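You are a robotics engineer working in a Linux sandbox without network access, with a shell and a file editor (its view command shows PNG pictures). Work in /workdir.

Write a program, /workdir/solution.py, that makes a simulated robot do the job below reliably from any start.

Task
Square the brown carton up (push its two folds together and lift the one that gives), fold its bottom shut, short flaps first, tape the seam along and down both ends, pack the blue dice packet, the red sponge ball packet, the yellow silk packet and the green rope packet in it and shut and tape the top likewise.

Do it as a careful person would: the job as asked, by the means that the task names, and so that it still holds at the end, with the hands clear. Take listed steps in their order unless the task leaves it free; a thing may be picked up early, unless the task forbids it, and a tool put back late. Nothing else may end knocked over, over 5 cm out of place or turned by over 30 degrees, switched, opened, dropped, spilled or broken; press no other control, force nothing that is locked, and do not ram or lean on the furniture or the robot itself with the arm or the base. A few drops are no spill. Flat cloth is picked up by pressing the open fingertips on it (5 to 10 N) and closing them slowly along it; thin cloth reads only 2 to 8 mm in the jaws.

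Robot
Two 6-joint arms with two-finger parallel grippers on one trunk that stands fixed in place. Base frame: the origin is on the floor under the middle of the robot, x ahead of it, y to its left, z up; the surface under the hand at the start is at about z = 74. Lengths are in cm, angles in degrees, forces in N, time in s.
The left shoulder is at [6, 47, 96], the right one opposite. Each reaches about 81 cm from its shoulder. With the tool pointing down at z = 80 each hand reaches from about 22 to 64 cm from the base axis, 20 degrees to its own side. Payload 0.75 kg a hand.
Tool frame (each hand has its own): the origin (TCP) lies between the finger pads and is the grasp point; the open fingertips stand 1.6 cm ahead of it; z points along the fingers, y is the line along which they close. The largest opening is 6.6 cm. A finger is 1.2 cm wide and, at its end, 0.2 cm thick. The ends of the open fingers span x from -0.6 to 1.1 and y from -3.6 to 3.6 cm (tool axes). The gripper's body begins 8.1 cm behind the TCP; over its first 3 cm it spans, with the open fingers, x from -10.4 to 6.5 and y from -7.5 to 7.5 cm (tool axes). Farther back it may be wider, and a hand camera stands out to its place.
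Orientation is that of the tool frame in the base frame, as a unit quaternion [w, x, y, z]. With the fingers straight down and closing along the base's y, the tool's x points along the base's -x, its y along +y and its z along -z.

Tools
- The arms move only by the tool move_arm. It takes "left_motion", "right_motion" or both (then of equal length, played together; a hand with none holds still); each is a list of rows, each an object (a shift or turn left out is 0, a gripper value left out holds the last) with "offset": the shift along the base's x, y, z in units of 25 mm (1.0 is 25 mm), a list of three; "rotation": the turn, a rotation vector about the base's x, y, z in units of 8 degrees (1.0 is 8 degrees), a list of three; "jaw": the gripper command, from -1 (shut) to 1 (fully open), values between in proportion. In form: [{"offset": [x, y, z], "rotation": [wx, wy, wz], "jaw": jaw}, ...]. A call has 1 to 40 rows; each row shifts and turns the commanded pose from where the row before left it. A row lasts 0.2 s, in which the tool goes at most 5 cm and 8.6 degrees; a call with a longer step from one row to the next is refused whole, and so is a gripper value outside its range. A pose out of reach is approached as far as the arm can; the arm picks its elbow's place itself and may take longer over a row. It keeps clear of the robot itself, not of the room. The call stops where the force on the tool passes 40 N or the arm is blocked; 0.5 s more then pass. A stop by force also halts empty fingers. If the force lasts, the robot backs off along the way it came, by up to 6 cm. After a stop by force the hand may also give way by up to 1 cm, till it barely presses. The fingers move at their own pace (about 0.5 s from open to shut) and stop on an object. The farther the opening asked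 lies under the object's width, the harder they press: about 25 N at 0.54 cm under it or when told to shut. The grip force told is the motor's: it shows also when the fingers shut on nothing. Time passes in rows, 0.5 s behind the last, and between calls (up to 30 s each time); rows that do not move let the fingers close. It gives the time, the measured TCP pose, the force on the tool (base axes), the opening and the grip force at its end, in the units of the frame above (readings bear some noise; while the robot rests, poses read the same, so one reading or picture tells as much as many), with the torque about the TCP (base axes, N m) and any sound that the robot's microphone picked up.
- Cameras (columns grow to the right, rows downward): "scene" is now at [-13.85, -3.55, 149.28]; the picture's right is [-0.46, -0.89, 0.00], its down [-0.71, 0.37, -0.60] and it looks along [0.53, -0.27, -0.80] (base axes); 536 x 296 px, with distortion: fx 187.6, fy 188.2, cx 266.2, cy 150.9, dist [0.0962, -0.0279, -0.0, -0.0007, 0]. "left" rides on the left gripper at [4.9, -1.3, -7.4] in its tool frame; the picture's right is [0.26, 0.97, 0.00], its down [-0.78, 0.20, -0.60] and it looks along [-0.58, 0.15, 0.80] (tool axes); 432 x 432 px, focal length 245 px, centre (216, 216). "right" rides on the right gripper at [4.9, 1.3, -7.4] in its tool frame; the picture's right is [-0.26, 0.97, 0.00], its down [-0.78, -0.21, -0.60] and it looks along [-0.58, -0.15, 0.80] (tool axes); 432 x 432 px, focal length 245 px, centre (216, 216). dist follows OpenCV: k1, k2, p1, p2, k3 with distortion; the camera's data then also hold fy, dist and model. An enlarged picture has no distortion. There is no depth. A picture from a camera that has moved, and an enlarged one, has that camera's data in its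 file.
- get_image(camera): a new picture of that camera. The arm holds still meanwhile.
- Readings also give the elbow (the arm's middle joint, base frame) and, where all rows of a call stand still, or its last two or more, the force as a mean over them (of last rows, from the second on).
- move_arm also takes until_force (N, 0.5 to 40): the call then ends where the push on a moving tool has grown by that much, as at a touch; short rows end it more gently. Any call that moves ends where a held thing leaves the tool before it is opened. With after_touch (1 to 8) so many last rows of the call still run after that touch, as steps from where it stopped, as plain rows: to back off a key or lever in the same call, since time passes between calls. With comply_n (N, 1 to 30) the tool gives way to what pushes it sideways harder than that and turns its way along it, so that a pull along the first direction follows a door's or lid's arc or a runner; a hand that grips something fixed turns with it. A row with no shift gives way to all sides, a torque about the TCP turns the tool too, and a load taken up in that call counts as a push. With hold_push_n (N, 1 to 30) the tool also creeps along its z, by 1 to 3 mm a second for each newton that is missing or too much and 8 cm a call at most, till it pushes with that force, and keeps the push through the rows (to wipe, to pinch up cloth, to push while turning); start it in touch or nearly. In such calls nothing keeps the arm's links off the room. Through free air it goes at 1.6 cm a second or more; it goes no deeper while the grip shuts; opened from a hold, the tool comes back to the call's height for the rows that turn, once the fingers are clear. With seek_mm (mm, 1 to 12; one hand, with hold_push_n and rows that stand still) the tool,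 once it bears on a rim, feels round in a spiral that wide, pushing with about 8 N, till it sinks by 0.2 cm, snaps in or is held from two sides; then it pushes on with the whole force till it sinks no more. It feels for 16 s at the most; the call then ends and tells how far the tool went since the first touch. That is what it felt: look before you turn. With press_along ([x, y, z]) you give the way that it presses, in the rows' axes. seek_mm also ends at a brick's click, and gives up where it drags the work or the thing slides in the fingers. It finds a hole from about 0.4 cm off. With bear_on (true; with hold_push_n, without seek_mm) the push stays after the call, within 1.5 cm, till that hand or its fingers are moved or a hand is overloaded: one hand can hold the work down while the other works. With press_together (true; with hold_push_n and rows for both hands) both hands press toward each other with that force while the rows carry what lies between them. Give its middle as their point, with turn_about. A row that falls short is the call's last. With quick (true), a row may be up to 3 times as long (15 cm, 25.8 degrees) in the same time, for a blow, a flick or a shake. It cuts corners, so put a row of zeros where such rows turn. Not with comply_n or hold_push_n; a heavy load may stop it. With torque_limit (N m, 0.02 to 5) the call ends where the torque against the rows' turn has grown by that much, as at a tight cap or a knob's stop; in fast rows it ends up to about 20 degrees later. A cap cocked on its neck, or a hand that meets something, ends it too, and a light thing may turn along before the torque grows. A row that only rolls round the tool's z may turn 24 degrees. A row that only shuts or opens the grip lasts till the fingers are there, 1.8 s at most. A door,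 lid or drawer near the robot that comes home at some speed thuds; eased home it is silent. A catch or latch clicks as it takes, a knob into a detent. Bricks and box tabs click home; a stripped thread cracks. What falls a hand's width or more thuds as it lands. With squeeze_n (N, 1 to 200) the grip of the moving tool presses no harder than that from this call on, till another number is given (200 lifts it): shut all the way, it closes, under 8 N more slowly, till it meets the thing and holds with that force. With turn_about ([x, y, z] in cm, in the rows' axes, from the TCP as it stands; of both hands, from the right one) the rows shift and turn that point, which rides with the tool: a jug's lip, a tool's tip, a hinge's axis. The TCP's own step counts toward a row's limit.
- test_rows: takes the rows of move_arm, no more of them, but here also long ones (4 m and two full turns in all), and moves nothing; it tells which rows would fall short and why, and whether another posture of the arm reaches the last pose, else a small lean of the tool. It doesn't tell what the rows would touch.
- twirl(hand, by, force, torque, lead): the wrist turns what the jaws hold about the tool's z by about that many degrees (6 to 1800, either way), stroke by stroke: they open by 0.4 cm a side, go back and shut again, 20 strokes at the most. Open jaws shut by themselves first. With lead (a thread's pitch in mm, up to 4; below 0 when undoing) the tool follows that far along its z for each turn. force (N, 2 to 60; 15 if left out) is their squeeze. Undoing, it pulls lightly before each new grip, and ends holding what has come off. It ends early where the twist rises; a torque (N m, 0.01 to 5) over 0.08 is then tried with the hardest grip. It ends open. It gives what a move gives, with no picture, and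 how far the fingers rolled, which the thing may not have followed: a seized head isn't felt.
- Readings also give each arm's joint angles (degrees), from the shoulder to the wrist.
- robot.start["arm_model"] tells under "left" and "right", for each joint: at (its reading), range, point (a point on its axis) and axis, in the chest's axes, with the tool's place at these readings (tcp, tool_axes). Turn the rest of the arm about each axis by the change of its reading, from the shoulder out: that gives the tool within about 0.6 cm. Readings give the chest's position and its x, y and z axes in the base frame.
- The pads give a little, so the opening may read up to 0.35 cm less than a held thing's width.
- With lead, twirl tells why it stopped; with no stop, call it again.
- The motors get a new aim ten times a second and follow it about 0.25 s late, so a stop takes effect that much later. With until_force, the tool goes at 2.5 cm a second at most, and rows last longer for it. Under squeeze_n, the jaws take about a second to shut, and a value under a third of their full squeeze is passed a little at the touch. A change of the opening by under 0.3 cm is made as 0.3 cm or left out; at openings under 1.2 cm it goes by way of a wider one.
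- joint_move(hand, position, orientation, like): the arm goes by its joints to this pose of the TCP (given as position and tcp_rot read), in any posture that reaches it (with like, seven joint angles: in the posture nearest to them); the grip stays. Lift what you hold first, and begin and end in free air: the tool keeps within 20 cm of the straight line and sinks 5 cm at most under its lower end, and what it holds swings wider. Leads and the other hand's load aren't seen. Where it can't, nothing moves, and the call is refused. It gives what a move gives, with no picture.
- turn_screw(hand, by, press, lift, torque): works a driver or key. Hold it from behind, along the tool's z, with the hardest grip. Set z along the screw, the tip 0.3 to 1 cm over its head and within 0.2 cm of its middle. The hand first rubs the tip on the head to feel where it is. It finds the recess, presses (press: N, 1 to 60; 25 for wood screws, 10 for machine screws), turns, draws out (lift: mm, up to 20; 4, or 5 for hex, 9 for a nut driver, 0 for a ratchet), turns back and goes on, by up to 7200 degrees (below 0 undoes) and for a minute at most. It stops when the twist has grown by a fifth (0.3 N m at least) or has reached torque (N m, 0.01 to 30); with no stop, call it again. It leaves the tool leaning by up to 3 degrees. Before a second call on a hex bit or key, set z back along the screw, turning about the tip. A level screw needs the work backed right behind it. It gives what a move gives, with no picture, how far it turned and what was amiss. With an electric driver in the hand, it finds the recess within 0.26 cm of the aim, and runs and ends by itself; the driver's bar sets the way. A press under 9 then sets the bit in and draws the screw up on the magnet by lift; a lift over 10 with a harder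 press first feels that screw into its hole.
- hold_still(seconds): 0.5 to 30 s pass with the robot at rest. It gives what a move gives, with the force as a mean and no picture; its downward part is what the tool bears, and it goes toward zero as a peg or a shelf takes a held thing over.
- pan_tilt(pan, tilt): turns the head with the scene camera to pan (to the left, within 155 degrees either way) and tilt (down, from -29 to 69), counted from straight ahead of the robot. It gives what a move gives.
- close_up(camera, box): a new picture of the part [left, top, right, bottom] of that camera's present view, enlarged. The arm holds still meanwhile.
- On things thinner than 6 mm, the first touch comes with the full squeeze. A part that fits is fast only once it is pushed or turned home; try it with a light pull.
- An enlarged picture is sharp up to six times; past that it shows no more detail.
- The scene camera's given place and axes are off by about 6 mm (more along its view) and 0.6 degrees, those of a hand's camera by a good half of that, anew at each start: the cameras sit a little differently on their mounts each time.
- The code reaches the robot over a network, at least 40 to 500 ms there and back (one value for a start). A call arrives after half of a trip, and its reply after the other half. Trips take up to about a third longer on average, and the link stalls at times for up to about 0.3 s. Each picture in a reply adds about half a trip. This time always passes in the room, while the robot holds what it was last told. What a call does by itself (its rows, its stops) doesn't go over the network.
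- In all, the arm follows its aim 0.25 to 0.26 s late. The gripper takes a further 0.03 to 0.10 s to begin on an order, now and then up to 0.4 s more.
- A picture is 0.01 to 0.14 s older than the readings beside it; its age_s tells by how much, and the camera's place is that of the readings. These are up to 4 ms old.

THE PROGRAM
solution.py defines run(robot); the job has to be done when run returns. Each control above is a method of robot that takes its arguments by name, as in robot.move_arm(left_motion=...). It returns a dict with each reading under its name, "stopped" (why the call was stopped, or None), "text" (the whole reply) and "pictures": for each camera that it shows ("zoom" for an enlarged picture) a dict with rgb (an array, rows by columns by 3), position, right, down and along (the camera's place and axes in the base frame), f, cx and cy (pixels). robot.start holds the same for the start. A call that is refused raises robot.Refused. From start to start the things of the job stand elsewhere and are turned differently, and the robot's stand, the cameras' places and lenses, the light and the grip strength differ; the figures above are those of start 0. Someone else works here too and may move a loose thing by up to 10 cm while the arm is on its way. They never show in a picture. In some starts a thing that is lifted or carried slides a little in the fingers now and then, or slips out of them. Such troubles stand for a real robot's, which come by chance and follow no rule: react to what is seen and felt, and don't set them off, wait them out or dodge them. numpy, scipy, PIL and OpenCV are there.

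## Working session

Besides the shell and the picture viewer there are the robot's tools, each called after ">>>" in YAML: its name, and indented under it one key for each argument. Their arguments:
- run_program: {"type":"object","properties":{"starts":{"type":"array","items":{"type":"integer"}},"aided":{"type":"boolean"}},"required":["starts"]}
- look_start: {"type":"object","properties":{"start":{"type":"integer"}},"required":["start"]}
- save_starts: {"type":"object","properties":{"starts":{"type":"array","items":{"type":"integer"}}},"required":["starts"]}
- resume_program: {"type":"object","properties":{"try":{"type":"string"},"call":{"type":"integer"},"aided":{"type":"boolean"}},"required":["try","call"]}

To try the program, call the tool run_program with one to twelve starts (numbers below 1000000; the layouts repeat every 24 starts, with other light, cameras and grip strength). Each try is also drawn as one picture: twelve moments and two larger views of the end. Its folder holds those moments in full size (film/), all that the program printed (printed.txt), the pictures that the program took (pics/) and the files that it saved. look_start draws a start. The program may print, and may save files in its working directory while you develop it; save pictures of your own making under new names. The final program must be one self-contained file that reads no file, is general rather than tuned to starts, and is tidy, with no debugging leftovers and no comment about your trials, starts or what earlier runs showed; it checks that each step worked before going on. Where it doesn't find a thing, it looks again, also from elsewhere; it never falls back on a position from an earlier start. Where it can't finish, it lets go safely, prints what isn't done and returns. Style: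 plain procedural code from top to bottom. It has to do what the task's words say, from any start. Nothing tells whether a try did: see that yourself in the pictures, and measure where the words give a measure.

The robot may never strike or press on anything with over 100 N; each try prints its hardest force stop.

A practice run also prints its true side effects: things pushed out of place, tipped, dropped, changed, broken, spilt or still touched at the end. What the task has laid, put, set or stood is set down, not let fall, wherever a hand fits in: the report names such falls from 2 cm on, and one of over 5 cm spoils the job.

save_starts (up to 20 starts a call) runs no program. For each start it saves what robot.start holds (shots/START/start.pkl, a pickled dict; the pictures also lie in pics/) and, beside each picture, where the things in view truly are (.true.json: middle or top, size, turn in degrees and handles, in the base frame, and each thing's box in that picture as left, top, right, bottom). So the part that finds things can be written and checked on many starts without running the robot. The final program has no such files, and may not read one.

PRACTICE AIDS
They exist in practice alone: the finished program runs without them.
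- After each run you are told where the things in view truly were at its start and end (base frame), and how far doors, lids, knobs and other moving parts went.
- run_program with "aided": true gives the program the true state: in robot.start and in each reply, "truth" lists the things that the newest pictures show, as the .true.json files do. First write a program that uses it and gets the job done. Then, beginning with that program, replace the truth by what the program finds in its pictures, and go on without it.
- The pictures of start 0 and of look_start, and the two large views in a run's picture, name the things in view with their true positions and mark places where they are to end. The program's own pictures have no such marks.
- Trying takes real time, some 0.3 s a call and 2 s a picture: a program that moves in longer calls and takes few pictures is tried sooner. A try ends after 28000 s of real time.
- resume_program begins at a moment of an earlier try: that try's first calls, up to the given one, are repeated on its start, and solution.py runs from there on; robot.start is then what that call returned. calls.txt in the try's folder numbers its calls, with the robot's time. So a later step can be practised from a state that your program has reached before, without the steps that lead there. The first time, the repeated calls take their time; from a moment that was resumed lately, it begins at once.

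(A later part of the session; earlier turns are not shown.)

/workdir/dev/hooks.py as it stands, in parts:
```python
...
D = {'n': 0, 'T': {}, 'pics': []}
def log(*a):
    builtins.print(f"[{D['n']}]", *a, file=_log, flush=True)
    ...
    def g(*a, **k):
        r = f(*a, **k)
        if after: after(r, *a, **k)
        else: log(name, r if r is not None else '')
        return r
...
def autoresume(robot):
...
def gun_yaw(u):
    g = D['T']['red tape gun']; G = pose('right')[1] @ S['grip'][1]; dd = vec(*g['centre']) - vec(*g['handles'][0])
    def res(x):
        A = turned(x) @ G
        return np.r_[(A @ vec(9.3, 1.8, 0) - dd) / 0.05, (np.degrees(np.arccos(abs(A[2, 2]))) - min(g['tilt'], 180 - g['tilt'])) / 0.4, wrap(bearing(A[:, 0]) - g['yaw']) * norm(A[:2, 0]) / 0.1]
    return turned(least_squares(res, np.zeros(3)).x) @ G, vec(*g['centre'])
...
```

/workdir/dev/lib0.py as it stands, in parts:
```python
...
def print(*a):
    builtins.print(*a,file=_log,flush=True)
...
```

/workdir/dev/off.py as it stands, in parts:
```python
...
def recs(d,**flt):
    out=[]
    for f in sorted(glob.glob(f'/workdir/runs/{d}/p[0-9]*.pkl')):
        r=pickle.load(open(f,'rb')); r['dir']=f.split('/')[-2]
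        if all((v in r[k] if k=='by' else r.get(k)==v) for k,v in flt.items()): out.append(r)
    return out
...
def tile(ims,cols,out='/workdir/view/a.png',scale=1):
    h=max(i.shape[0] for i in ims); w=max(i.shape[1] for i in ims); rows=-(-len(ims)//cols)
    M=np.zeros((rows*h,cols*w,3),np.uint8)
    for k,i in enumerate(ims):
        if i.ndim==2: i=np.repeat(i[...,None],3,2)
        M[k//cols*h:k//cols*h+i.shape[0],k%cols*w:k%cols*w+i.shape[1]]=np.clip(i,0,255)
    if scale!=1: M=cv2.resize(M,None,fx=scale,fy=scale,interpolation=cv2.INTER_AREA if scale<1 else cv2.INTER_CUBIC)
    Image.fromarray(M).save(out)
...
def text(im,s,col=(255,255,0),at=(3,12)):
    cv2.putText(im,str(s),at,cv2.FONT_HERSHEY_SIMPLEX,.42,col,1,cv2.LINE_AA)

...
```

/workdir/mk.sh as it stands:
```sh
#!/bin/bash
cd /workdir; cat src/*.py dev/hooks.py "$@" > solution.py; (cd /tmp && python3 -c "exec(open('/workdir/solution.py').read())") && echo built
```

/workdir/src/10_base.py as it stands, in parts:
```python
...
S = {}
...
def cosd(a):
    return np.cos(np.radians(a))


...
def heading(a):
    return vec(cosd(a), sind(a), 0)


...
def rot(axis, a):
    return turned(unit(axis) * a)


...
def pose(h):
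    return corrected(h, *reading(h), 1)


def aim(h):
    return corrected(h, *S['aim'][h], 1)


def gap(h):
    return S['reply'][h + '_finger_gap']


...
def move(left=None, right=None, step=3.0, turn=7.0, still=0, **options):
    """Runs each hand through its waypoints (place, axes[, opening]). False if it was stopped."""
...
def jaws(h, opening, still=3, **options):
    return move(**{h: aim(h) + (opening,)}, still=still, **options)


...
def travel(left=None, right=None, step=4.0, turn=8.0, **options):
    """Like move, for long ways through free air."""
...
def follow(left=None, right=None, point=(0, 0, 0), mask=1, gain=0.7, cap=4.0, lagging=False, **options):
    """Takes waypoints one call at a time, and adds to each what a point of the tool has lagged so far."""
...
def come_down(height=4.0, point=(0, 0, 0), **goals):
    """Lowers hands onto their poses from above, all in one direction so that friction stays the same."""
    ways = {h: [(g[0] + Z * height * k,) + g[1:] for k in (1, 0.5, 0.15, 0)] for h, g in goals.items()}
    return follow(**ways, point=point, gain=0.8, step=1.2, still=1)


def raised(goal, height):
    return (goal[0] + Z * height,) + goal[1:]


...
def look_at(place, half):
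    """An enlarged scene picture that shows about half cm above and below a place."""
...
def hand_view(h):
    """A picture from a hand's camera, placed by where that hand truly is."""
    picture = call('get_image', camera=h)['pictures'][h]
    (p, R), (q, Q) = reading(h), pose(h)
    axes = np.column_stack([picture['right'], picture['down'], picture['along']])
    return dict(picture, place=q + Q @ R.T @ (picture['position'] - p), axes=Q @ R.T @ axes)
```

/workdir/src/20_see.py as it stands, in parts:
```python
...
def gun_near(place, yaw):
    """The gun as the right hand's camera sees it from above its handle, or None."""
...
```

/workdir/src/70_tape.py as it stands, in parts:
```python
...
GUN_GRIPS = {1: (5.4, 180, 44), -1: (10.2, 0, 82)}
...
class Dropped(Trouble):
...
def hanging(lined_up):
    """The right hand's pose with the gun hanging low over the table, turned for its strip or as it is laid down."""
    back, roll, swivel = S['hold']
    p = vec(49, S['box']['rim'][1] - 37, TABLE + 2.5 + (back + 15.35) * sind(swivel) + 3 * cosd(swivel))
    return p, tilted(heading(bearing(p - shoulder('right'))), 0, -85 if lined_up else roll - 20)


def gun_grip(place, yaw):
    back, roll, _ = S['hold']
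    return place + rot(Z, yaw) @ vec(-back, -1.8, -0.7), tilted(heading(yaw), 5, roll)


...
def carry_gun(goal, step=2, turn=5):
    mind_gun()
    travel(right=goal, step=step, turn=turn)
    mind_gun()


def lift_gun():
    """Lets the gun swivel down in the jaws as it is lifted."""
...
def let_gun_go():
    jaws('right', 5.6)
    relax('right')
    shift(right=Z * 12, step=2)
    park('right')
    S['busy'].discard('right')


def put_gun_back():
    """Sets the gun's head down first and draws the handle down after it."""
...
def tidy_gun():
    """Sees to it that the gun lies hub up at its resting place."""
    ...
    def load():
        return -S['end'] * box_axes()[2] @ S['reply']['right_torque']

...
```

>>> run_program:
  starts: [0,1,6,8,12,14,16,17]
  aided: true

```text
start 0: the program ran to its end; ended at 751 s after 382 calls; force stops 0; side effects: none; picture: runs/133_start0/film.png
truly, at the start (base frame, cm): brown carton middle [41.4, -26.1, 74.2], turned -71.0 degrees; blue dice packet middle [30.9, 4.9, 76.0], turned -96.0 degrees; brown carton inside top [37.2, -27.6, 81.8], turned -71.0 degrees; red sponge ball packet middle [38.2, 9.2, 76.5], turned -101.0 degrees; yellow silk packet middle [43.9, 3.2, 75.8], turned -97.0 degrees; green rope packet middle [50.7, 6.2, 76.3], turned -102.0 degrees; stock tray middle [40.7, 5.8, 74.6], turned -99.0 degrees; brown carton left bottom flap middle [32.3, -25.5, 74.8], turned to 0.0 degrees (shut 90.0, open 0.0); brown carton front bottom flap middle [33.0, -29.0, 74.2], turned to 0.0 degrees (shut 90.0, open 0.0); brown carton left wall middle [40.3, -22.8, 74.8], turned to 2.0 degrees (shut 90.0, open 0.0); brown carton back bottom flap middle [37.9, -43.2, 75.1], turned to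 0.0 degrees (shut 90.0, open 0.0); brown carton back wall middle [46.3, -40.3, 75.1], turned to 178.0 degrees (shut 90.0, open 0.0); brown carton left top flap middle [48.3, -20.0, 74.8], turned to 0.0 degrees (shut 90.0, open 0.0); brown carton front top flap middle [49.8, -23.2, 74.2], turned to 0.0 degrees (shut 90.0, open 0.0); brown carton back top flap middle [54.7, -37.4, 75.1], turned to 0.0 degrees (shut 90.0, open 0.0); red tape gun middle [48.2, -57.3, 76.9], turned 7.0 degrees
truly, at the end (base frame, cm): brown carton middle [47.6, -20.9, 74.7], turned -58.0 degrees; blue dice packet middle [30.9, 4.9, 76.0], turned -96.0 degrees; brown carton inside top [43.8, -23.6, 82.3], turned -58.0 degrees; red sponge ball packet middle [38.2, 9.3, 76.5], turned -101.0 degrees; yellow silk packet middle [43.9, 3.3, 75.8], turned -97.0 degrees; green rope packet middle [50.7, 6.2, 76.3], turned -102.0 degrees; brown carton back bottom flap middle [48.1, -38.3, 75.0], turned to -0.7 degrees (shut 90.0, open 0.0); red tape gun middle [55.3, -56.6, 78.9], turned -46.0 degrees; brown carton front bottom flap middle [40.1, -25.6, 74.5], turned to 0.9 degrees (shut 90.0, open 0.0); brown carton left bottom flap middle [38.5, -22.5, 75.3], turned to -0.5 degrees (shut 90.0, open 0.0); brown carton back wall middle [55.6, -33.6, 75.2], turned to 178.0 degrees (shut 90.0, open 0.0)
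truly, parts that move: brown carton left bottom flap turns from 90 (shut) to 0 (open) degrees: 0 at the start, -0.5 to 0.2 on the way, -0.5 at the end; brown carton front bottom flap turns from 90 (shut) to 0 (open) degrees: 0 at the start, 0 to 0.9 on the way, 0.9 at the end; brown carton left wall turns from 90 (shut) to 0 (open) degrees: 2 at the start, 2 to 2 on the way, 2 at the end; brown carton back bottom flap turns from 90 (shut) to 0 (open) degrees: 0 at the start, -0.8 to 0.5 on the way, -0.7 at the end; brown carton back wall turns from 90 (shut) to 0 (open) degrees: 178 at the start, 178 to 178 on the way, 178 at the end; brown carton left top flap turns from 90 (shut) to 0 (open) degrees: 0 at the start, -0.9 to 0.1 on the way, -0.9 at the end; brown carton front top flap turns from 90 (shut) to 0 (open) degrees: 0 at the start, 0 to 1.3 on the way, 1.3 at the end; brown carton back top flap turns from 90 (shut) to 0 (open) degrees: 0 at the start, 0 to 0.4 on the way, 0.1 at the end

start 1: the program ran to its end; ended at 659 s after 300 calls; force stops 0; side effects: none; picture: runs/133_start1/film.png
truly, at the start (base frame, cm): brown carton middle [43.5, -13.8, 74.2], turned -91.0 degrees; blue dice packet middle [52.5, 6.3, 76.0], turned 4.0 degrees; brown carton inside top [39.0, -13.7, 81.8], turned -91.0 degrees; red sponge ball packet middle [46.9, 12.8, 76.5], turned -1.0 degrees; yellow silk packet middle [51.9, 19.4, 75.8], turned 3.0 degrees; green rope packet middle [47.8, 25.6, 76.3], turned -2.0 degrees; brown carton front bottom flap middle [34.6, -13.6, 74.2], turned to 0.0 degrees (shut 90.0, open 0.0); brown carton left bottom flap middle [35.1, -10.1, 74.8], turned to 0.0 degrees (shut 90.0, open 0.0); brown carton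 left wall middle [43.6, -10.3, 74.8], turned to 2.0 degrees (shut 90.0, open 0.0); brown carton back bottom flap middle [34.4, -28.6, 75.1], turned to 0.0 degrees (shut 90.0, open 0.0); brown carton back wall middle [43.3, -28.8, 75.1], turned to 178.0 degrees (shut 90.0, open 0.0); brown carton front top flap middle [52.4, -13.9, 74.2], turned to 0.0 degrees (shut 90.0, open 0.0); brown carton left top flap middle [52.1, -10.4, 74.8], turned to 0.0 degrees (shut 90.0, open 0.0); brown carton back top flap middle [52.2, -28.9, 75.1], turned to 0.0 degrees (shut 90.0, open 0.0); stock tray middle [49.9, 15.8, 74.6], turned 1.0 degrees; red tape gun middle [54.1, -47.1, 76.9], turned 3.0 degrees
truly, at the end (base frame, cm): brown carton middle [43.5, -13.8, 74.2], turned -91.0 degrees; blue dice packet middle [52.5, 6.3, 76.0], turned 4.0 degrees; brown carton inside top [39.0, -13.7, 81.8], turned -91.0 degrees; red sponge ball packet middle [46.9, 12.8, 76.5], turned -1.0 degrees; yellow silk packet middle [51.9, 19.4, 75.8], turned 3.0 degrees; green rope packet middle [47.8, 25.6, 76.3], turned -2.0 degrees; red tape gun middle [35.9, -55.9, 76.7], turned -161.0 degrees; brown carton right bottom flap middle [34.7, -32.1, 74.4], turned to -0.0 degrees (shut 90.0, open 0.0); brown carton back bottom flap middle [34.4, -28.6, 75.1], turned to 0.0 degrees (shut 90.0, open 0.0); brown carton back wall middle [43.3, -28.8, 75.1], turned to 178.0 degrees (shut 90.0, open 0.0); brown carton back top flap middle [52.2, -28.9, 75.1], turned to 0.0 degrees (shut 90.0, open 0.0)
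truly, parts that move: brown carton front bottom flap turns from 90 (shut) to 0 (open) degrees: 0 at the start, 0 to 0 on the way, 0 at the end; brown carton left bottom flap turns from 90 (shut) to 0 (open) degrees: 0 at the start, 0 to 0 on the way, 0 at the end; brown carton left wall turns from 90 (shut) to 0 (open) degrees: 2 at the start, 2 to 2 on the way, 2 at the end; brown carton back bottom flap turns from 90 (shut) to 0 (open) degrees: 0 at the start, 0 to 0 on the way, 0 at the end; brown carton back wall turns from 90 (shut) to 0 (open) degrees: 178 at the start, 178 to 178 on the way, 178 at the end; brown carton front top flap turns from 90 (shut) to 0 (open) degrees: 0 at the start, 0 to 0 on the way, 0 at the end; brown carton left top flap turns from 90 (shut) to 0 (open) degrees: 0 at the start, 0 to 0 on the way, 0 at the end; brown carton back top flap turns from 90 (shut) to 0 (open) degrees: 0 at the start, 0 to 0 on the way, 0 at the end

start 6: the program ran to its end; ended at 828 s after 394 calls; force stops 0; side effects: none; picture: runs/133_start6/film.png
truly, at the start (base frame, cm): brown carton middle [45.3, -10.4, 74.2], turned -117.0 degrees; blue dice packet middle [42.4, 29.5, 76.0], turned 178.0 degrees; brown carton inside top [41.3, -8.4, 81.8], turned -117.0 degrees; red sponge ball packet middle [47.4, 22.6, 76.5], turned 173.0 degrees; yellow silk packet middle [41.8, 16.4, 75.8], turned 177.0 degrees; green rope packet middle [45.3, 9.9, 76.3], turned 172.0 degrees; stock tray middle [44.1, 19.8, 74.6], turned 175.0 degrees; brown carton back bottom flap middle [30.5, -19.6, 75.1], turned to 0.0 degrees (shut 90.0, open 0.0); brown carton back wall middle [38.4, -23.7, 75.1], turned to 178.0 degrees (shut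 90.0, open 0.0); brown carton front bottom flap middle [37.4, -6.3, 74.2], turned to 0.0 degrees (shut 90.0, open 0.0); brown carton left bottom flap middle [39.3, -3.4, 74.8], turned to 0.0 degrees (shut 90.0, open 0.0); brown carton left wall middle [46.9, -7.3, 74.8], turned to 2.0 degrees (shut 90.0, open 0.0); brown carton back top flap middle [46.3, -27.8, 75.1], turned to 0.0 degrees (shut 90.0, open 0.0); brown carton front top flap middle [53.2, -14.5, 74.2], turned to 0.0 degrees (shut 90.0, open 0.0); brown carton left top flap middle [54.4, -11.2, 74.8], turned to 0.0 degrees (shut 90.0, open 0.0); red tape gun middle [50.8, -43.2, 76.9], turned 8.0 degrees
truly, at the end (base frame, cm): brown carton middle [45.3, -10.4, 74.2], turned -117.0 degrees; blue dice packet middle [42.4, 29.5, 76.0], turned 178.0 degrees; brown carton inside top [41.3, -8.4, 81.8], turned -117.0 degrees; red sponge ball packet middle [47.4, 22.6, 76.5], turned 173.0 degrees; yellow silk packet middle [41.8, 16.4, 75.8], turned 177.0 degrees; green rope packet middle [45.3, 9.9, 76.3], turned 172.0 degrees; red tape gun middle [50.4, -46.3, 76.9], turned 21.0 degrees; brown carton right wall middle [36.8, -26.9, 74.4], turned to 2.0 degrees (shut 90.0, open 0.0); brown carton right bottom flap middle [29.2, -22.9, 74.4], turned to -0.0 degrees (shut 90.0, open 0.0); brown carton back wall middle [38.4, -23.7, 75.1], turned to 178.0 degrees (shut 90.0, open 0.0); brown carton back top flap middle [46.3, -27.8, 75.1], turned to 0.0 degrees (shut 90.0, open 0.0); brown carton back bottom flap middle [30.5, -19.6, 75.1], turned to 0.0 degrees (shut 90.0, open 0.0); red t-shirt middle [64.4, 47.6, 79.0], its own corners (two of the hem, then the upper outer ends) [[60.1, 37.8, 74.6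], [61.9, 41.0, 74.5], [68.4, 38.0, 77.4], [66.9, 38.0, 74.8]], the middle of its top edge [66.6, 53.4, 82.3], 12% lying open
truly, parts that move: brown carton back bottom flap turns from 90 (shut) to 0 (open) degrees: 0 at the start, 0 to 0 on the way, 0 at the end; brown carton back wall turns from 90 (shut) to 0 (open) degrees: 178 at the start, 178 to 178 on the way, 178 at the end; brown carton front bottom flap turns from 90 (shut) to 0 (open) degrees: 0 at the start, 0 to 0 on the way, 0 at the end; brown carton left bottom flap turns from 90 (shut) to 0 (open) degrees: 0 at the start, 0 to 0 on the way, 0 at the end; brown carton left wall turns from 90 (shut) to 0 (open) degrees: 2 at the start, 2 to 2 on the way, 2 at the end; brown carton back top flap turns from 90 (shut) to 0 (open) degrees: 0 at the start, 0 to 0 on the way, 0 at the end; brown carton front top flap turns from 90 (shut) to 0 (open) degrees: 0 at the start, 0 to 0 on the way, 0 at the end; brown carton left top flap turns from 90 (shut) to 0 (open) degrees: 0 at the start, 0 to 0 on the way, 0 at the end

start 8: the program ran to its end; ended at 586 s after 289 calls; force stops 0; side effects: none; picture: runs/133_start8/film.png
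truly, at the start (base frame, cm): brown carton middle [38.7, -12.8, 74.2], turned -72.0 degrees; blue dice packet middle [30.6, 15.1, 76.0], turned -94.0 degrees; brown carton inside top [34.4, -14.2, 81.8], turned -72.0 degrees; red sponge ball packet middle [37.7, 19.8, 76.5], turned -99.0 degrees; yellow silk packet middle [43.7, 14.0, 75.8], turned -95.0 degrees; green rope packet middle [50.3, 17.3, 76.3], turned -100.0 degrees; brown carton left wall middle [37.6, -9.4, 74.8], turned to 2.0 degrees (shut 90.0, open 0.0); brown carton front bottom flap middle [30.2, -15.5, 74.2], turned to 0.0 degrees (shut 90.0, open 0.0); brown carton back wall middle [43.3, -27.1, 75.1], turned to 178.0 degrees (shut 90.0, open 0.0); brown carton left bottom flap middle [29.5, -12.1, 74.8], turned to 0.0 degrees (shut 90.0, open 0.0); stock tray middle [40.3, 16.4, 74.6], turned -97.0 degrees; brown carton back bottom flap middle [34.8, -29.8, 75.1], turned to 0.0 degrees (shut 90.0, open 0.0); brown carton front top flap middle [47.1, -10.1, 74.2], turned to 0.0 degrees (shut 90.0, open 0.0); brown carton left top flap middle [45.7, -6.8, 74.8], turned to 0.0 degrees (shut 90.0, open 0.0); brown carton back top flap middle [51.8, -24.3, 75.1], turned to 0.0 degrees (shut 90.0, open 0.0); red tape gun middle [48.2, -49.5, 76.9], turned 11.0 degrees
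truly, at the end (base frame, cm): brown carton middle [38.8, -11.7, 74.2], turned -75.0 degrees; blue dice packet middle [30.6, 15.1, 76.0], turned -94.0 degrees; brown carton inside top [34.5, -12.9, 81.9], turned -75.0 degrees; red sponge ball packet middle [37.7, 19.8, 76.5], turned -99.0 degrees; yellow silk packet middle [43.7, 14.0, 75.8], turned -95.0 degrees; green rope packet middle [50.3, 17.3, 76.3], turned -100.0 degrees; red tape gun middle [48.0, -41.5, 79.2], turned -74.0 degrees; brown carton back bottom flap middle [34.1, -28.5, 75.1], turned to 0.0 degrees (shut 90.0, open 0.0); brown carton back wall middle [42.7, -26.2, 75.1], turned to 178.0 degrees (shut 90.0, open 0.0); red t-shirt middle [59.4, 42.7, 79.0], its own corners (two of the hem, then the upper outer ends) [[55.1, 32.8, 74.6], [56.9, 36.0, 74.5], [63.4, 33.0, 77.4], [61.9, 33.0, 74.8]], the middle of its top edge [61.6, 48.5, 82.3], 12% lying open; washing basket middle [60.0, 43.0, 78.2], turned -180.0 degrees
truly, parts that move: brown carton left wall turns from 90 (shut) to 0 (open) degrees: 2 at the start, 2 to 2 on the way, 2 at the end; brown carton front bottom flap turns from 90 (shut) to 0 (open) degrees: 0 at the start, 0 to 0 on the way, 0 at the end; brown carton back wall turns from 90 (shut) to 0 (open) degrees: 178 at the start, 178 to 178 on the way, 178 at the end; brown carton left bottom flap turns from 90 (shut) to 0 (open) degrees: 0 at the start, 0 to 0 on the way, 0 at the end; brown carton back bottom flap turns from 90 (shut) to 0 (open) degrees: 0 at the start, 0 to 0 on the way, 0 at the end; brown carton front top flap turns from 90 (shut) to 0 (open) degrees: 0 at the start, 0 to 0 on the way, 0 at the end; brown carton left top flap turns from 90 (shut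) to 0 (open) degrees: 0 at the start, 0 to 0 on the way, 0 at the end; brown carton back top flap turns from 90 (shut) to 0 (open) degrees: 0 at the start, 0 to 0.1 on the way, 0.1 at the end

start 12: the program ran to its end; ended at 630 s after 332 calls; force stops 0; side effects: none; picture: runs/133_start12/film.png
truly, at the start (base frame, cm): blue dice packet middle [40.1, 4.6, 76.0], turned -84.0 degrees; brown carton inside top [47.4, -20.3, 81.8], turned -102.0 degrees; red sponge ball packet middle [46.3, 10.5, 76.5], turned -89.0 degrees; yellow silk packet middle [53.2, 5.8, 75.8], turned -85.0 degrees; green rope packet middle [59.1, 10.1, 76.3], turned -90.0 degrees; brown carton front bottom flap middle [43.0, -19.3, 74.2], turned to 0.0 degrees (shut 90.0, open 0.0); brown carton left bottom flap middle [44.1, -16.0, 74.8], turned to 0.0 degrees (shut 90.0, open 0.0); brown carton back bottom flap middle [40.0, -34.0, 75.1], turned to 0.0 degrees (shut 90.0, open 0.0); brown carton left wall middle [52.4, -17.7, 74.8], turned to 2.0 degrees (shut 90.0, open 0.0); brown carton back wall middle [48.7, -35.8, 75.1], turned to 178.0 degrees (shut 90.0, open 0.0); brown carton left top flap middle [60.8, -19.5, 74.8], turned to 0.0 degrees (shut 90.0, open 0.0); brown carton front top flap middle [60.4, -23.0, 74.2], turned to 0.0 degrees (shut 90.0, open 0.0); brown carton back top flap middle [57.4, -37.6, 75.1], turned to 0.0 degrees (shut 90.0, open 0.0)
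truly, at the end (base frame, cm): blue dice packet middle [40.1, 4.6, 76.0], turned -84.0 degrees; brown carton inside top [50.2, -18.7, 81.9], turned -113.0 degrees; red sponge ball packet middle [46.3, 10.5, 76.5], turned -89.0 degrees; yellow silk packet middle [53.2, 5.8, 75.8], turned -85.0 degrees; green rope packet middle [59.1, 10.1, 76.3], turned -90.0 degrees; red tape gun middle [35.1, -59.9, 76.7], turned -173.0 degrees; brown carton right bottom flap middle [39.2, -34.1, 74.5], turned to 0.4 degrees (shut 90.0, open 0.0); brown carton back bottom flap middle [40.2, -30.7, 75.1], turned to -0.2 degrees (shut 90.0, open 0.0); brown carton right wall middle [47.0, -37.5, 74.4], turned to 2.0 degrees (shut 90.0, open 0.0); brown carton back wall middle [48.4, -34.2, 75.1], turned to 178.0 degrees (shut 90.0, open 0.0); brown carton back top flap middle [56.6, -37.7, 75.1], turned to 0.4 degrees (shut 90.0, open 0.0)
truly, parts that move: brown carton front bottom flap turns from 90 (shut) to 0 (open) degrees: 0 at the start, -0.1 to 0 on the way, -0 at the end; brown carton left bottom flap turns from 90 (shut) to 0 (open) degrees: 0 at the start, 0 to 0.2 on the way, 0.2 at the end; brown carton back bottom flap turns from 90 (shut) to 0 (open) degrees: 0 at the start, -0.2 to 0 on the way, -0.2 at the end; brown carton left wall turns from 90 (shut) to 0 (open) degrees: 2 at the start, 2 to 2 on the way, 2 at the end; brown carton back wall turns from 90 (shut) to 0 (open) degrees: 178 at the start, 178 to 178 on the way, 178 at the end; brown carton left top flap turns from 90 (shut) to 0 (open) degrees: 0 at the start, 0 to 0 on the way, 0 at the end; brown carton front top flap turns from 90 (shut) to 0 (open) degrees: 0 at the start, 0 to 0.3 on the way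, 0.3 at the end; brown carton back top flap turns from 90 (shut) to 0 (open) degrees: 0 at the start, 0 to 0.5 on the way, 0.4 at the end

start 14: the program ran to its end; ended at 542 s after 289 calls; force stops 0; side effects: none; picture: runs/133_start14/film.png
truly, at the start (base frame, cm): blue dice packet middle [42.2, 15.7, 76.0], turned -102.0 degrees; brown carton inside top [36.9, -14.6, 81.8], turned -105.0 degrees; red sponge ball packet middle [49.9, 19.4, 76.5], turned -107.0 degrees; yellow silk packet middle [55.0, 12.8, 75.8], turned -103.0 degrees; green rope packet middle [62.0, 15.1, 76.3], turned -108.0 degrees; brown carton left bottom flap middle [33.9, -10.2, 74.8], turned to 0.0 degrees (shut 90.0, open 0.0); brown carton front bottom flap middle [32.6, -13.5, 74.2], turned to 0.0 degrees (shut 90.0, open 0.0); brown carton left wall middle [42.1, -12.3, 74.8], turned to 2.0 degrees (shut 90.0, open 0.0); brown carton back bottom flap middle [28.8, -28.0, 75.1], turned to 0.0 degrees (shut 90.0, open 0.0); brown carton back wall middle [37.4, -30.2, 75.1], turned to 178.0 degrees (shut 90.0, open 0.0); brown carton left top flap middle [50.3, -14.5, 74.8], turned to 0.0 degrees (shut 90.0, open 0.0); brown carton front top flap middle [49.8, -18.0, 74.2], turned to 0.0 degrees (shut 90.0, open 0.0); brown carton back top flap middle [46.0, -32.5, 75.1], turned to 0.0 degrees (shut 90.0, open 0.0)
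truly, at the end (base frame, cm): blue dice packet middle [42.2, 15.7, 76.0], turned -102.0 degrees; brown carton inside top [36.9, -14.3, 81.9], turned -107.0 degrees; red sponge ball packet middle [49.9, 19.4, 76.5], turned -107.0 degrees; yellow silk packet middle [55.0, 12.8, 75.8], turned -103.0 degrees; green rope packet middle [62.0, 15.1, 76.3], turned -108.0 degrees; brown carton right wall middle [35.8, -33.4, 74.4], turned to 2.0 degrees (shut 90.0, open 0.0); brown carton right bottom flap middle [27.7, -30.9, 74.4], turned to 0.1 degrees (shut 90.0, open 0.0); brown carton back wall middle [36.8, -30.0, 75.1], turned to 178.0 degrees (shut 90.0, open 0.0); brown carton back bottom flap middle [28.3, -27.4, 75.1], turned to 0.0 degrees (shut 90.0, open 0.0); brown carton right top flap middle [44.0, -35.8, 74.4], turned to -0.1 degrees (shut 90.0, open 0.0); brown carton back top flap middle [45.3, -32.5, 75.1], turned to 0.5 degrees (shut 90.0, open 0.0); red tape gun middle [55.3, -52.6, 78.9], turned -4.0 degrees
truly, parts that move: brown carton left bottom flap turns from 90 (shut) to 0 (open) degrees: 0 at the start, 0 to 0 on the way, 0 at the end; brown carton front bottom flap turns from 90 (shut) to 0 (open) degrees: 0 at the start, 0 to 0 on the way, -0 at the end; brown carton left wall turns from 90 (shut) to 0 (open) degrees: 2 at the start, 2 to 2 on the way, 2 at the end; brown carton back bottom flap turns from 90 (shut) to 0 (open) degrees: 0 at the start, 0 to 0 on the way, 0 at the end; brown carton back wall turns from 90 (shut) to 0 (open) degrees: 178 at the start, 178 to 178 on the way, 178 at the end; brown carton left top flap turns from 90 (shut) to 0 (open) degrees: 0 at the start, 0 to 0.1 on the way, 0.1 at the end; brown carton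 front top flap turns from 90 (shut) to 0 (open) degrees: 0 at the start, 0 to 0 on the way, 0 at the end; brown carton back top flap turns from 90 (shut) to 0 (open) degrees: 0 at the start, 0 to 0.5 on the way, 0.5 at the end

start 16: the program ran to its end; ended at 609 s after 315 calls; force stops 0; side effects: none; picture: runs/133_start16/film.png
truly, at the start (base frame, cm): brown carton middle [45.5, -17.3, 74.2], turned -57.0 degrees; blue dice packet middle [35.0, 7.6, 76.0], turned -84.0 degrees; brown carton inside top [41.8, -19.7, 81.8], turned -57.0 degrees; red sponge ball packet middle [41.2, 13.4, 76.5], turned -89.0 degrees; yellow silk packet middle [48.0, 8.7, 75.8], turned -85.0 degrees; green rope packet middle [54.0, 13.0, 76.3], turned -90.0 degrees; stock tray middle [44.3, 10.5, 74.6], turned -87.0 degrees; brown carton left bottom flap middle [36.5, -18.9, 74.8], turned to 0.0 degrees (shut 90.0, open 0.0); brown carton front bottom flap middle [38.1, -22.1, 74.2], turned to 0.0 degrees (shut 90.0, open 0.0); brown carton back bottom flap middle [46.3, -34.7, 75.1], turned to 0.0 degrees (shut 90.0, open 0.0); brown carton left wall middle [43.6, -14.3, 74.8], turned to 2.0 degrees (shut 90.0, open 0.0); brown carton back wall middle [53.7, -29.8, 75.1], turned to 178.0 degrees (shut 90.0, open 0.0); brown carton left top flap middle [50.7, -9.7, 74.8], turned to 0.0 degrees (shut 90.0, open 0.0); brown carton front top flap middle [53.0, -12.4, 74.2], turned to 0.0 degrees (shut 90.0, open 0.0); brown carton back top flap middle [61.2, -25.0, 75.1], turned to 0.0 degrees (shut 90.0, open 0.0); red tape gun middle [51.9, -51.3, 76.9], turned 10.0 degrees
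truly, at the end (base frame, cm): brown carton middle [43.5, -15.9, 74.7], turned -43.0 degrees; blue dice packet middle [35.0, 7.6, 76.0], turned -84.0 degrees; brown carton inside top [40.5, -19.4, 82.3], turned -43.0 degrees; red sponge ball packet middle [41.2, 13.4, 76.5], turned -89.0 degrees; yellow silk packet middle [48.0, 8.7, 75.8], turned -85.0 degrees; green rope packet middle [54.0, 13.0, 76.3], turned -90.0 degrees; brown carton back bottom flap middle [48.2, -32.7, 74.9], turned to -0.9 degrees (shut 90.0, open 0.0); red tape gun middle [59.8, -45.1, 79.1], turned 123.0 degrees; brown carton front bottom flap middle [37.4, -22.3, 74.6], turned to 1.2 degrees (shut 90.0, open 0.0); brown carton left bottom flap middle [35.1, -19.7, 75.3], turned to -0.8 degrees (shut 90.0, open 0.0)
truly, parts that move: brown carton left bottom flap turns from 90 (shut) to 0 (open) degrees: 0 at the start, -0.8 to 0 on the way, -0.8 at the end; brown carton front bottom flap turns from 90 (shut) to 0 (open) degrees: 0 at the start, 0 to 1.2 on the way, 1.2 at the end; brown carton back bottom flap turns from 90 (shut) to 0 (open) degrees: 0 at the start, -0.9 to 0 on the way, -0.9 at the end; brown carton left wall turns from 90 (shut) to 0 (open) degrees: 2 at the start, 2 to 2 on the way, 2 at the end; brown carton back wall turns from 90 (shut) to 0 (open) degrees: 178 at the start, 178 to 178 on the way, 178 at the end; brown carton left top flap turns from 90 (shut) to 0 (open) degrees: 0 at the start, 0 to 0 on the way, 0 at the end; brown carton front top flap turns from 90 (shut) to 0 (open) degrees: 0 at the start, 0 to 0.6 on the way, 0.6 at the end; brown carton back top flap turns from 90 (shut) to 0 (open) degrees: 0 at the start, -1.1 to 0 on the way, -1.1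 at the end

start 17: the program ran to its end; ended at 555 s after 269 calls; force stops 0; side effects: none; picture: runs/133_start17/film.png
truly, at the start (base frame, cm): brown carton middle [37.8, -18.2, 74.2], turned -62.0 degrees; blue dice packet middle [51.8, 14.4, 76.0], turned 105.0 degrees; brown carton inside top [33.9, -20.3, 81.8], turned -62.0 degrees; red sponge ball packet middle [46.5, 7.7, 76.5], turned 100.0 degrees; yellow silk packet middle [39.0, 11.2, 75.8], turned 104.0 degrees; green rope packet middle [33.8, 6.0, 76.3], turned 99.0 degrees; brown carton back wall middle [45.0, -31.4, 75.1], turned to 178.0 degrees (shut 90.0, open 0.0); brown carton back bottom flap middle [37.2, -35.6, 75.1], turned to 0.0 degrees (shut 90.0, open 0.0); brown carton back top flap middle [52.8, -27.2, 75.1], turned to 0.0 degrees (shut 90.0, open 0.0); brown carton left wall middle [36.2, -15.1, 74.8], turned to 2.0 degrees (shut 90.0, open 0.0); brown carton front bottom flap middle [30.0, -22.4, 74.2], turned to 0.0 degrees (shut 90.0, open 0.0); brown carton left bottom flap middle [28.7, -19.2, 74.8], turned to 0.0 degrees (shut 90.0, open 0.0); brown carton front top flap middle [45.7, -14.0, 74.2], turned to 0.0 degrees (shut 90.0, open 0.0); brown carton left top flap middle [43.6, -11.1, 74.8], turned to 0.0 degrees (shut 90.0, open 0.0); stock tray middle [43.0, 10.0, 74.6], turned 102.0 degrees; red tape gun middle [48.3, -54.0, 76.9], turned 5.0 degrees
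truly, at the end (base frame, cm): brown carton middle [37.8, -18.0, 74.2], turned -61.0 degrees; blue dice packet middle [51.8, 14.4, 76.0], turned 105.0 degrees; brown carton inside top [33.9, -20.1, 81.8], turned -61.0 degrees; red sponge ball packet middle [46.5, 7.7, 76.5], turned 100.0 degrees; yellow silk packet middle [39.0, 11.2, 75.8], turned 104.0 degrees; green rope packet middle [33.8, 6.0, 76.3], turned 99.0 degrees; brown carton back bottom flap middle [37.3, -35.4, 75.1], turned to 0.4 degrees (shut 90.0, open 0.0); red tape gun middle [48.5, -56.5, 78.9], turned 5.0 degrees; brown carton back wall middle [45.1, -31.1, 75.1], turned to 178.0 degrees (shut 90.0, open 0.0); brown carton front bottom flap middle [30.1, -22.3, 74.2], turned to 0.1 degrees (shut 90.0, open 0.0); red t-shirt middle [59.4, 37.6, 79.0], its own corners (two of the hem, then the upper outer ends) [[55.1, 27.8, 74.6], [56.9, 31.0, 74.5], [63.4, 28.0, 77.4], [61.9, 28.0, 74.8]], the middle of its top edge [61.6, 43.4, 82.3], 12% lying open; brown carton left bottom flap middle [28.7, -19.0, 74.8], turned to 0.1 degrees (shut 90.0, open 0.0)
truly, parts that move: brown carton back wall turns from 90 (shut) to 0 (open) degrees: 178 at the start, 178 to 178 on the way, 178 at the end; brown carton back bottom flap turns from 90 (shut) to 0 (open) degrees: 0 at the start, 0 to 0.5 on the way, 0.4 at the end; brown carton back top flap turns from 90 (shut) to 0 (open) degrees: 0 at the start, 0 to 0 on the way, 0 at the end; brown carton left wall turns from 90 (shut) to 0 (open) degrees: 2 at the start, 2 to 2 on the way, 2 at the end; brown carton front bottom flap turns from 90 (shut) to 0 (open) degrees: 0 at the start, 0 to 0.1 on the way, 0.1 at the end; brown carton left bottom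 flap turns from 90 (shut) to 0 (open) degrees: 0 at the start, 0 to 0.1 on the way, 0.1 at the end; brown carton front top flap turns from 90 (shut) to 0 (open) degrees: 0 at the start, 0 to 0.1 on the way, 0.1 at the end; brown carton left top flap turns from 90 (shut) to 0 (open) degrees: 0 at the start, 0 to 0 on the way, 0 at the end
```

```bash
cd /workdir; for s in 0 1 6 8 12 14 16 17; do echo "== $s"; grep -E "DROP|drop |T red|DOWN|NOT FOUND|TROUBLE|STOP" runs/133_start$s/log.txt | sed 's/  */ /g; s/T red tape gun//' | cut -c1-90 | tr '\n' '|'; echo; done
```

```text
== 0
[125] !! REAL DROP -1 f|[131]  [50.6, -60.6, 76.9] yaw=-8.0 tilt=0|[188] !! REAL DROP -1 f|[194]  [52.2, -60.6, 76.9] yaw=-5.0 tilt=0|[233] drop 1 0.61 [ 48.7 -52.8 92.2]|[239]  [45.6, -44.8, 77.9] yaw=-139.0 tilt=2|[278] drop -1 0.91 [ 48.8 -52.8 101.7]|[284]  [57.1, -60.6, 76.9] yaw=9.0 tilt=0|[323] drop 1 0.78 [ 48.7 -52.6 91.9]|[329]  [47.3, -49.2, 77.6] yaw=-134.0 tilt=7|[367] drop -1 0.58 [ 48.7 -52.8 101.6]|[373]  [55.3, -56.6, 78.9] yaw=-46.0 tilt=90|[377] gun NOT FOUND|[382] gun NOT FOUND|[382] TROUBLE I cannot find the tape gun|
== 1
[154] gun !! DOWN [ 35.5 -55.9 76.9] 200 err [-0.7 -0.1] 2|[179] gun !! DOWN [ 35.6 -56. 76.9] 200 err [-0.8 0. ] 1|[204] gun !! DOWN [ 35.5 -56.3 76.9] 200 err [-0.7 -0.1] 1|[229] gun !! DOWN [ 35.5 -56.4 76.9] 200 err [-0.8 -0.1] 2|[254] gun !! DOWN [ 35.4 -56.2 76.9] 200 err [-0.8 0. ] 2|[279] gun !! DOWN [ 35. -56.1 76.9] 201 err [-0.7 -0. ] 2|[300] TROUBLE I cannot lay the fallen tape gun back|
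== 6
[228] drop 1 0.60 [ 48.2 -53. 92.5]|[234]  [52.2, -54.0, 76.9] yaw=143.0 tilt=0|[273] drop -1 0.36 [ 48.3 -53. 101.9]|[279]  [57.0, -64.2, 76.9] yaw=18.0 tilt=0|[318] drop 1 0.59 [ 48.2 -53. 92.5]|[324]  [52.0, -50.4, 76.9] yaw=158.0 tilt=0|[363] drop -1 0.15 [ 48. -53. 101.9]|[369]  [55.4, -63.7, 76.9] yaw=0.0 tilt=0|
== 8
[229] drop 1 0.57 [ 49.1 -52.9 92.6]|[235]  [53.4, -50.2, 76.9] yaw=155.0 tilt=0|[274] drop -1 0.92 [ 49.2 -53. 102.6]|[280]  [48.0, -41.5, 79.2] yaw=-74.0 tilt=90|[284] gun NOT FOUND|[289] gun NOT FOUND|[289] TROUBLE I cannot find the tape gun|
== 12
[229] drop 1 0.24 [ 49.2 -53.1 91.9]|[235]  [51.8, -53.0, 77.2] yaw=74.0 tilt=4|[274] drop -1 0.10 [ 49.4 -53. 101.7]|[280]  [64.4, -50.7, 76.9] yaw=-39.0 tilt=180|[284] gun !! DOWN [ 63. -51.2 76.9] 320 err [-1.4 -0.5] -1|[294] STOP row 7 (right hand): the held thing left the tool; the commanded pose is now the|[302] gun !! DOWN [ 63.2 -39.1 76.9] 322 err [-1.4 -0.4] 0|[327] gun NOT FOUND|[332] gun NOT FOUND|[332] TROUBLE I cannot find the tape gun|
== 14
[229] drop 1 0.25 [ 48.7 -53.2 92. ]|[235]  [52.4, -51.6, 76.9] yaw=113.0 tilt=0|[274] drop -1 0.74 [ 48.7 -53.2 101.8]|[280]  [55.3, -52.6, 78.9] yaw=-4.0 tilt=90|[284] gun NOT FOUND|[289] gun NOT FOUND|[289] TROUBLE I cannot find the tape gun|
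== 16
[210] drop 1 0.27 [ 48.6 -53.2 92.8]|[216]  [54.9, -50.9, 77.2] yaw=133.0 tilt=9|[255] drop -1 0.06 [ 48.5 -53.1 102.1]|[261]  [53.6, -66.0, 76.9] yaw=-2.0 tilt=0|[300] drop 1 0.35 [ 48.4 -53. 93.4]|[306]  [59.8, -45.1, 79.1] yaw=123.0 tilt=90|[310] gun NOT FOUND|[315] gun NOT FOUND|[315] TROUBLE I cannot find the tape gun|
== 17
[209] drop 1 1.00 [ 48.8 -52.9 92.8]|[215]  [44.5, -51.3, 76.9] yaw=-67.0 tilt=0|[254] drop -1 0.56 [ 49. -53.2 102. ]|[260]  [48.5, -56.5, 78.9] yaw=5.0 tilt=90|[264] gun NOT FOUND|[269] gun NOT FOUND|[269] TROUBLE I cannot find the tape gun|
```

```bash
cd /workdir; awk -F'[][]' '$2>=68 && $2<=200' runs/133_start0/log.txt | grep -v score| cut -c1-150; sed -n 116,128p runs/133_start0/calls.txt | tr '\n' ' '; echo; awk -F'[][]' '$2>=68 && $2<=180' runs/133_start1/log.txt | grep -v score | cut -c1-150;  python3 - <<'E'
import pickle,glob
for s in (0,1,6,8,12,14,16,17):
    o=[]
    for f in sorted(glob.glob(f'/workdir/runs/133_start{s}/p*.pkl')):
        r=pickle.load(open(f,'rb'))
        if 'measure_gun' in r['by']: o.append(f"{r['reply']['right_finger_gap']}/{r['reply']['right_finger_force']}")
    print(s,*o[:6])
E
```

```text
[68] #### ck tape t=102.6
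[70] gun [ 48.6 -57.   76.9] 6 err [0.4 0.3] -1
[74] gun near [ 49.  -57.   76.9] 7 err [0.8 0.3] 0
[86] seat [13.5 -0.2 -0.4 -1.5] 99 true tilt 69 est 67.4
[89] seat [12.3 -0.2 -0.2 -2.7] 75 true tilt 99 est 83.0
[101] gun [ 48.6 -56.9  76.9] 4 err [0.5 0.3] -1
[105] gun near [ 48.9 -56.9  76.9] 5 err [0.8 0.3] 0
[117] seat [95.  -0.7 -1.   0.8] 105 true tilt 95 est 84.6
[120] seat [97.4 -0.7 -1.   1.1] 123 true tilt 84 est 84.4
[125] !! REAL DROP -1 f
[126]   MOVED red tape gun [ 52.  -58.8  80.6] [50.6, -60.6, 76.9] hand 13 ['let_gun_go', 'jaws', 'move', 'call']
[131]      T red tape gun [50.6, -60.6, 76.9] yaw=-8.0 tilt=0
[131] #### ck drop1 t=248.6
[133] gun [ 51.1 -60.4  76.9] 351 err [0.5 0.2] -1
[137] gun near [ 51.5 -60.4  76.9] 352 err [0.9 0.2] 0
[149] seat [46.1 -0.5 -0.5 -1.1] 70 true tilt 101 est 80.1
[152] seat [45.5 -0.8 -0.6 -2.3] 71 true tilt 99 est 82.7
[164] gun [ 48.3 -56.9  76.9] 4 err [0.3 0.3] -1
[168] gun near [ 48.8 -57.   76.9] 5 err [0.8 0.2] 0
[180] seat [96.1 -0.6 -1.1  0.7] 105 true tilt 96 est 83.7
[183] seat [98.8 -0.6 -1.1  0.9] 124 true tilt 84 est 84.5
[188] !! REAL DROP -1 f
[189]   MOVED red tape gun [ 52.1 -58.9  80.6] [52.2, -60.6, 76.9] hand 14 ['let_gun_go', 'jaws', 'move', 'call']
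[194]      T red tape gun [52.2, -60.6, 76.9] yaw=-5.0 tilt=0
[194] #### ck drop3 t=394.9
[196] gun [ 52.7 -60.3  76.9] 354 err [0.5 0.3] -1
116 210.9 s move_arm 117 211.0 s close_up 118 214.4 s move_arm 119 217.5 s move_arm 120 217.6 s close_up 121 223.4 s move_arm 122 226.4 s move_arm 123 229.0 s move_arm 124 237.7 s move_arm 125 239.9 s move_arm 126 242.4 s move_arm 127 243.2 s move_arm 128 245.2 s move_arm 
[70] gun [ 54.1 -47.   76.9] 3 err [-0.   0.1] 0
[87] gun [ 54.2 -49.7  76.9] 18 err [-0.1  0.2] 0
[87] #### ck tape t=149.1
[89] gun [ 54.2 -49.7  76.9] 18 err [-0.1  0.2] 0
[93] gun near [ 54.2 -49.   76.9] 18 err [-0.1  0.9] 0
[105] seat [46.4 -0.9 -0.3 -1.4] 68 true tilt 101 est 80.1
[108] seat [45.7 -1.2 -0.3 -2.8] 68 true tilt 99 est 83.0
[120] gun [ 54.6 -49.7  76.9] 17 err [-0.1  0.2] 0
[124] gun near [ 54.7 -49.9  76.9] 17 err [-0. -0.] 0
[136] seat [98.7 -1.  -1.1  0.7] 103 true tilt 99 est 80.8
[139] seat [101.9  -1.1  -1.2   0.8] 125 true tilt 85 est 85.0
[154] gun !! DOWN [ 35.5 -55.9  76.9] 200 err [-0.7 -0.1] 2
[179] gun !! DOWN [ 35.6 -56.   76.9] 200 err [-0.8  0. ] 1
0 2.17/25.0 2.17/25.3 2.17/24.7 2.17/24.9 2.17/24.3 2.17/25.5
1 2.18/22.0 2.18/22.0 2.18/22.1 2.18/21.6
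6 2.18/33.0 2.18/32.6 2.17/33.0 2.17/33.7 2.17/32.7 2.17/32.8
8 2.18/32.9 2.18/33.2 2.03/32.9 2.02/32.7 2.18/32.9 2.18/33.2
12 2.2/31.4 2.2/31.3 2.16/31.5 2.16/31.5 2.2/30.6 2.2/31.5
14 2.18/27.3 2.18/26.7 2.11/26.5 2.11/26.6 2.18/26.9 2.18/27.1
16 2.18/33.2 2.18/33.2 2.17/33.1 2.17/32.6 2.17/33.2 2.17/32.7
17 2.17/32.9 2.17/33.3 2.17/32.9 2.17/32.9 2.17/32.8 2.17/32.8
```

```bash
cd /workdir; cat > dev/x1.py <<'E'
def seat_true():
    p,R=pose('right'); look_at(p + R @ S['grip'][0] * 0.3, 17); A,c=gun_yaw(None); g=R.T@A
    q=A.T@(p-c); log('   TCP in gun',q,'swivel %.0f'%np.degrees(np.arctan2(g[2,0],-g[0,0]*cosd(S['hold'][1]))),'pry %.1f'%np.degrees(np.arcsin(g[1,0])),'gap',gap('right'))
def run(robot):
    autoresume(robot); D['stage']='tape'
    for end,dz in ((-1,-0.7),(-1,0.3),(-1,1.0),(1,-0.7),(1,-1.1)):
        S['end']=end; S['hold']=GUN_GRIPS[end]
        place,yaw=tidy_gun()
        grip = gun_grip(place, yaw)
        travel(right=raised(grip, 14) + (5.3,))
        follow(right=[raised(grip, z) for z in (11, 9)], step=1.2, still=1)
        come_down(5, right=raised(gun_grip(*gun_near(place, yaw) or (place, yaw)),dz+0.7))
        jaws('right', 0, 6); log('##',end,dz,pose('right')[0]); hand_view('right')
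        try:
            lift_gun(); seat_true(); hand_view('right')
            for k in range(3):
                carry_gun(hanging(True),4,8); carry_gun(hanging(False),4,8); seat_true()
            hand_view('right')
            p,R=aim('right'); move(right=(p,rot(np.cross(Z,heading(0)),-25 if end<0 else 0)@R)); seat_true()
            put_gun_back()
        except Dropped: log('DROP'); let_gun_go()
E
./mk.sh dev/x1.py
```

```text
built
```

>>> resume_program:
  try: "133_start1"
  call: 87
  aided: true

```text
start 1: the program crashed; ended at 208 s after 37 calls; force stops 0; side effects: none; picture: runs/134_start1/film.png
truly, at the start (base frame, cm): brown carton middle [43.5, -13.8, 74.2], turned -91.0 degrees; blue dice packet middle [52.5, 6.3, 76.0], turned 4.0 degrees; brown carton inside top [39.0, -13.7, 81.8], turned -91.0 degrees; red sponge ball packet middle [46.9, 12.8, 76.5], turned -1.0 degrees; yellow silk packet middle [51.9, 19.4, 75.8], turned 3.0 degrees; green rope packet middle [47.8, 25.6, 76.3], turned -2.0 degrees; brown carton front bottom flap middle [34.6, -13.6, 74.2], turned to 0.0 degrees (shut 90.0, open 0.0); brown carton left bottom flap middle [35.1, -10.1, 74.8], turned to 0.0 degrees (shut 90.0, open 0.0); brown carton left wall middle [43.6, -10.3, 74.8], turned to 2.0 degrees (shut 90.0, open 0.0); brown carton back bottom flap middle [34.4, -28.6, 75.1], turned to 0.0 degrees (shut 90.0, open 0.0); brown carton back wall middle [43.3, -28.8, 75.1], turned to 178.0 degrees (shut 90.0, open 0.0); brown carton front top flap middle [52.4, -13.9, 74.2], turned to 0.0 degrees (shut 90.0, open 0.0); brown carton left top flap middle [52.1, -10.4, 74.8], turned to 0.0 degrees (shut 90.0, open 0.0); brown carton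 back top flap middle [52.2, -28.9, 75.1], turned to 0.0 degrees (shut 90.0, open 0.0); stock tray middle [49.9, 15.8, 74.6], turned 1.0 degrees; red tape gun middle [54.1, -47.1, 76.9], turned 3.0 degrees
truly, at the end (base frame, cm): brown carton middle [43.5, -13.8, 74.2], turned -91.0 degrees; blue dice packet middle [52.5, 6.3, 76.0], turned 4.0 degrees; brown carton inside top [39.0, -13.7, 81.8], turned -91.0 degrees; red sponge ball packet middle [46.9, 12.8, 76.5], turned -1.0 degrees; yellow silk packet middle [51.9, 19.4, 75.8], turned 3.0 degrees; green rope packet middle [47.8, 25.6, 76.3], turned -2.0 degrees; brown carton right bottom flap middle [34.7, -32.1, 74.4], turned to -0.0 degrees (shut 90.0, open 0.0); brown carton back bottom flap middle [34.4, -28.6, 75.1], turned to 0.0 degrees (shut 90.0, open 0.0); brown carton back wall middle [43.3, -28.8, 75.1], turned to 178.0 degrees (shut 90.0, open 0.0); red tape gun middle [54.3, -61.7, 78.9], turned -50.0 degrees; brown carton back top flap middle [52.2, -28.9, 75.1], turned to 0.0 degrees (shut 90.0, open 0.0)
truly, parts that move: brown carton front bottom flap turns from 90 (shut) to 0 (open) degrees: 0 at the start, 0 to 0 on the way, 0 at the end; brown carton left bottom flap turns from 90 (shut) to 0 (open) degrees: 0 at the start, 0 to 0 on the way, 0 at the end; brown carton left wall turns from 90 (shut) to 0 (open) degrees: 2 at the start, 2 to 2 on the way, 2 at the end; brown carton back bottom flap turns from 90 (shut) to 0 (open) degrees: 0 at the start, 0 to 0 on the way, 0 at the end; brown carton back wall turns from 90 (shut) to 0 (open) degrees: 178 at the start, 178 to 178 on the way, 178 at the end; brown carton front top flap turns from 90 (shut) to 0 (open) degrees: 0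 at the start, 0 to 0 on the way, 0 at the end; brown carton left top flap turns from 90 (shut) to 0 (open) degrees: 0 at the start, 0 to 0 on the way, 0 at the end; brown carton back top flap turns from 90 (shut) to 0 (open) degrees: 0 at the start, 0 to 0 on the way, 0 at the end
Traceback (most recent call last):
  File "solution.py", line 2094, in run
    place,yaw=tidy_gun()
              ~~~~~~~~^^
  File "solution.py", line 1480, in tidy_gun
    place, yaw, face = insist('the tape gun', find_gun)
                       ~~~~~~^^^^^^^^^^^^^^^^^^^^^^^^^^
  File "solution.py", line 848, in insist
    raise Trouble(f'I cannot find {what}')
<run_path>.Trouble: I cannot find the tape gun
```

```bash
cd /workdir; grep -v score runs/134_start1/log.txt | cut -c1-130; cat > /tmp/t1.py <<'E'
exec(open('/workdir/dev/off.py').read())
R=[r for r in recs('134_start1') if r['cam']=='right' and 'gun_near' not in r['by']]
ims=[]
for r in R:
    im=r['pic']['rgb'][120:400,80:380].copy(); text(im,r['n']); ims.append(im)
tile(ims,6,scale=0.8)
E
python3 /tmp/t1.py
```

```text
[87] 133_start1 tape 0.26
[89] gun [ 54.2 -49.7  76.9] 18 err [-0.1  0.2] 0
[93] gun near [ 54.4 -50.   76.9] 17 err [ 0.1 -0.1] -1
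[98] ## -1 -0.7 [ 45.1 -54.7  76.2]
[103]    TCP in gun [-11.   -1.6  -2.2] swivel 93 pry -0.3 gap 2.18
[107]    TCP in gun [-11.   -1.6  -2.1] swivel 93 pry -0.2 gap 2.18
[110]    TCP in gun [-10.9  -1.6  -2.1] swivel 93 pry -0.2 gap 2.18
[111]   STOP row 8 (right hand): the held thing left the tool; the commanded pose is now the call move
[111] DROP
[119] gun NOT FOUND
[124] gun NOT FOUND
```

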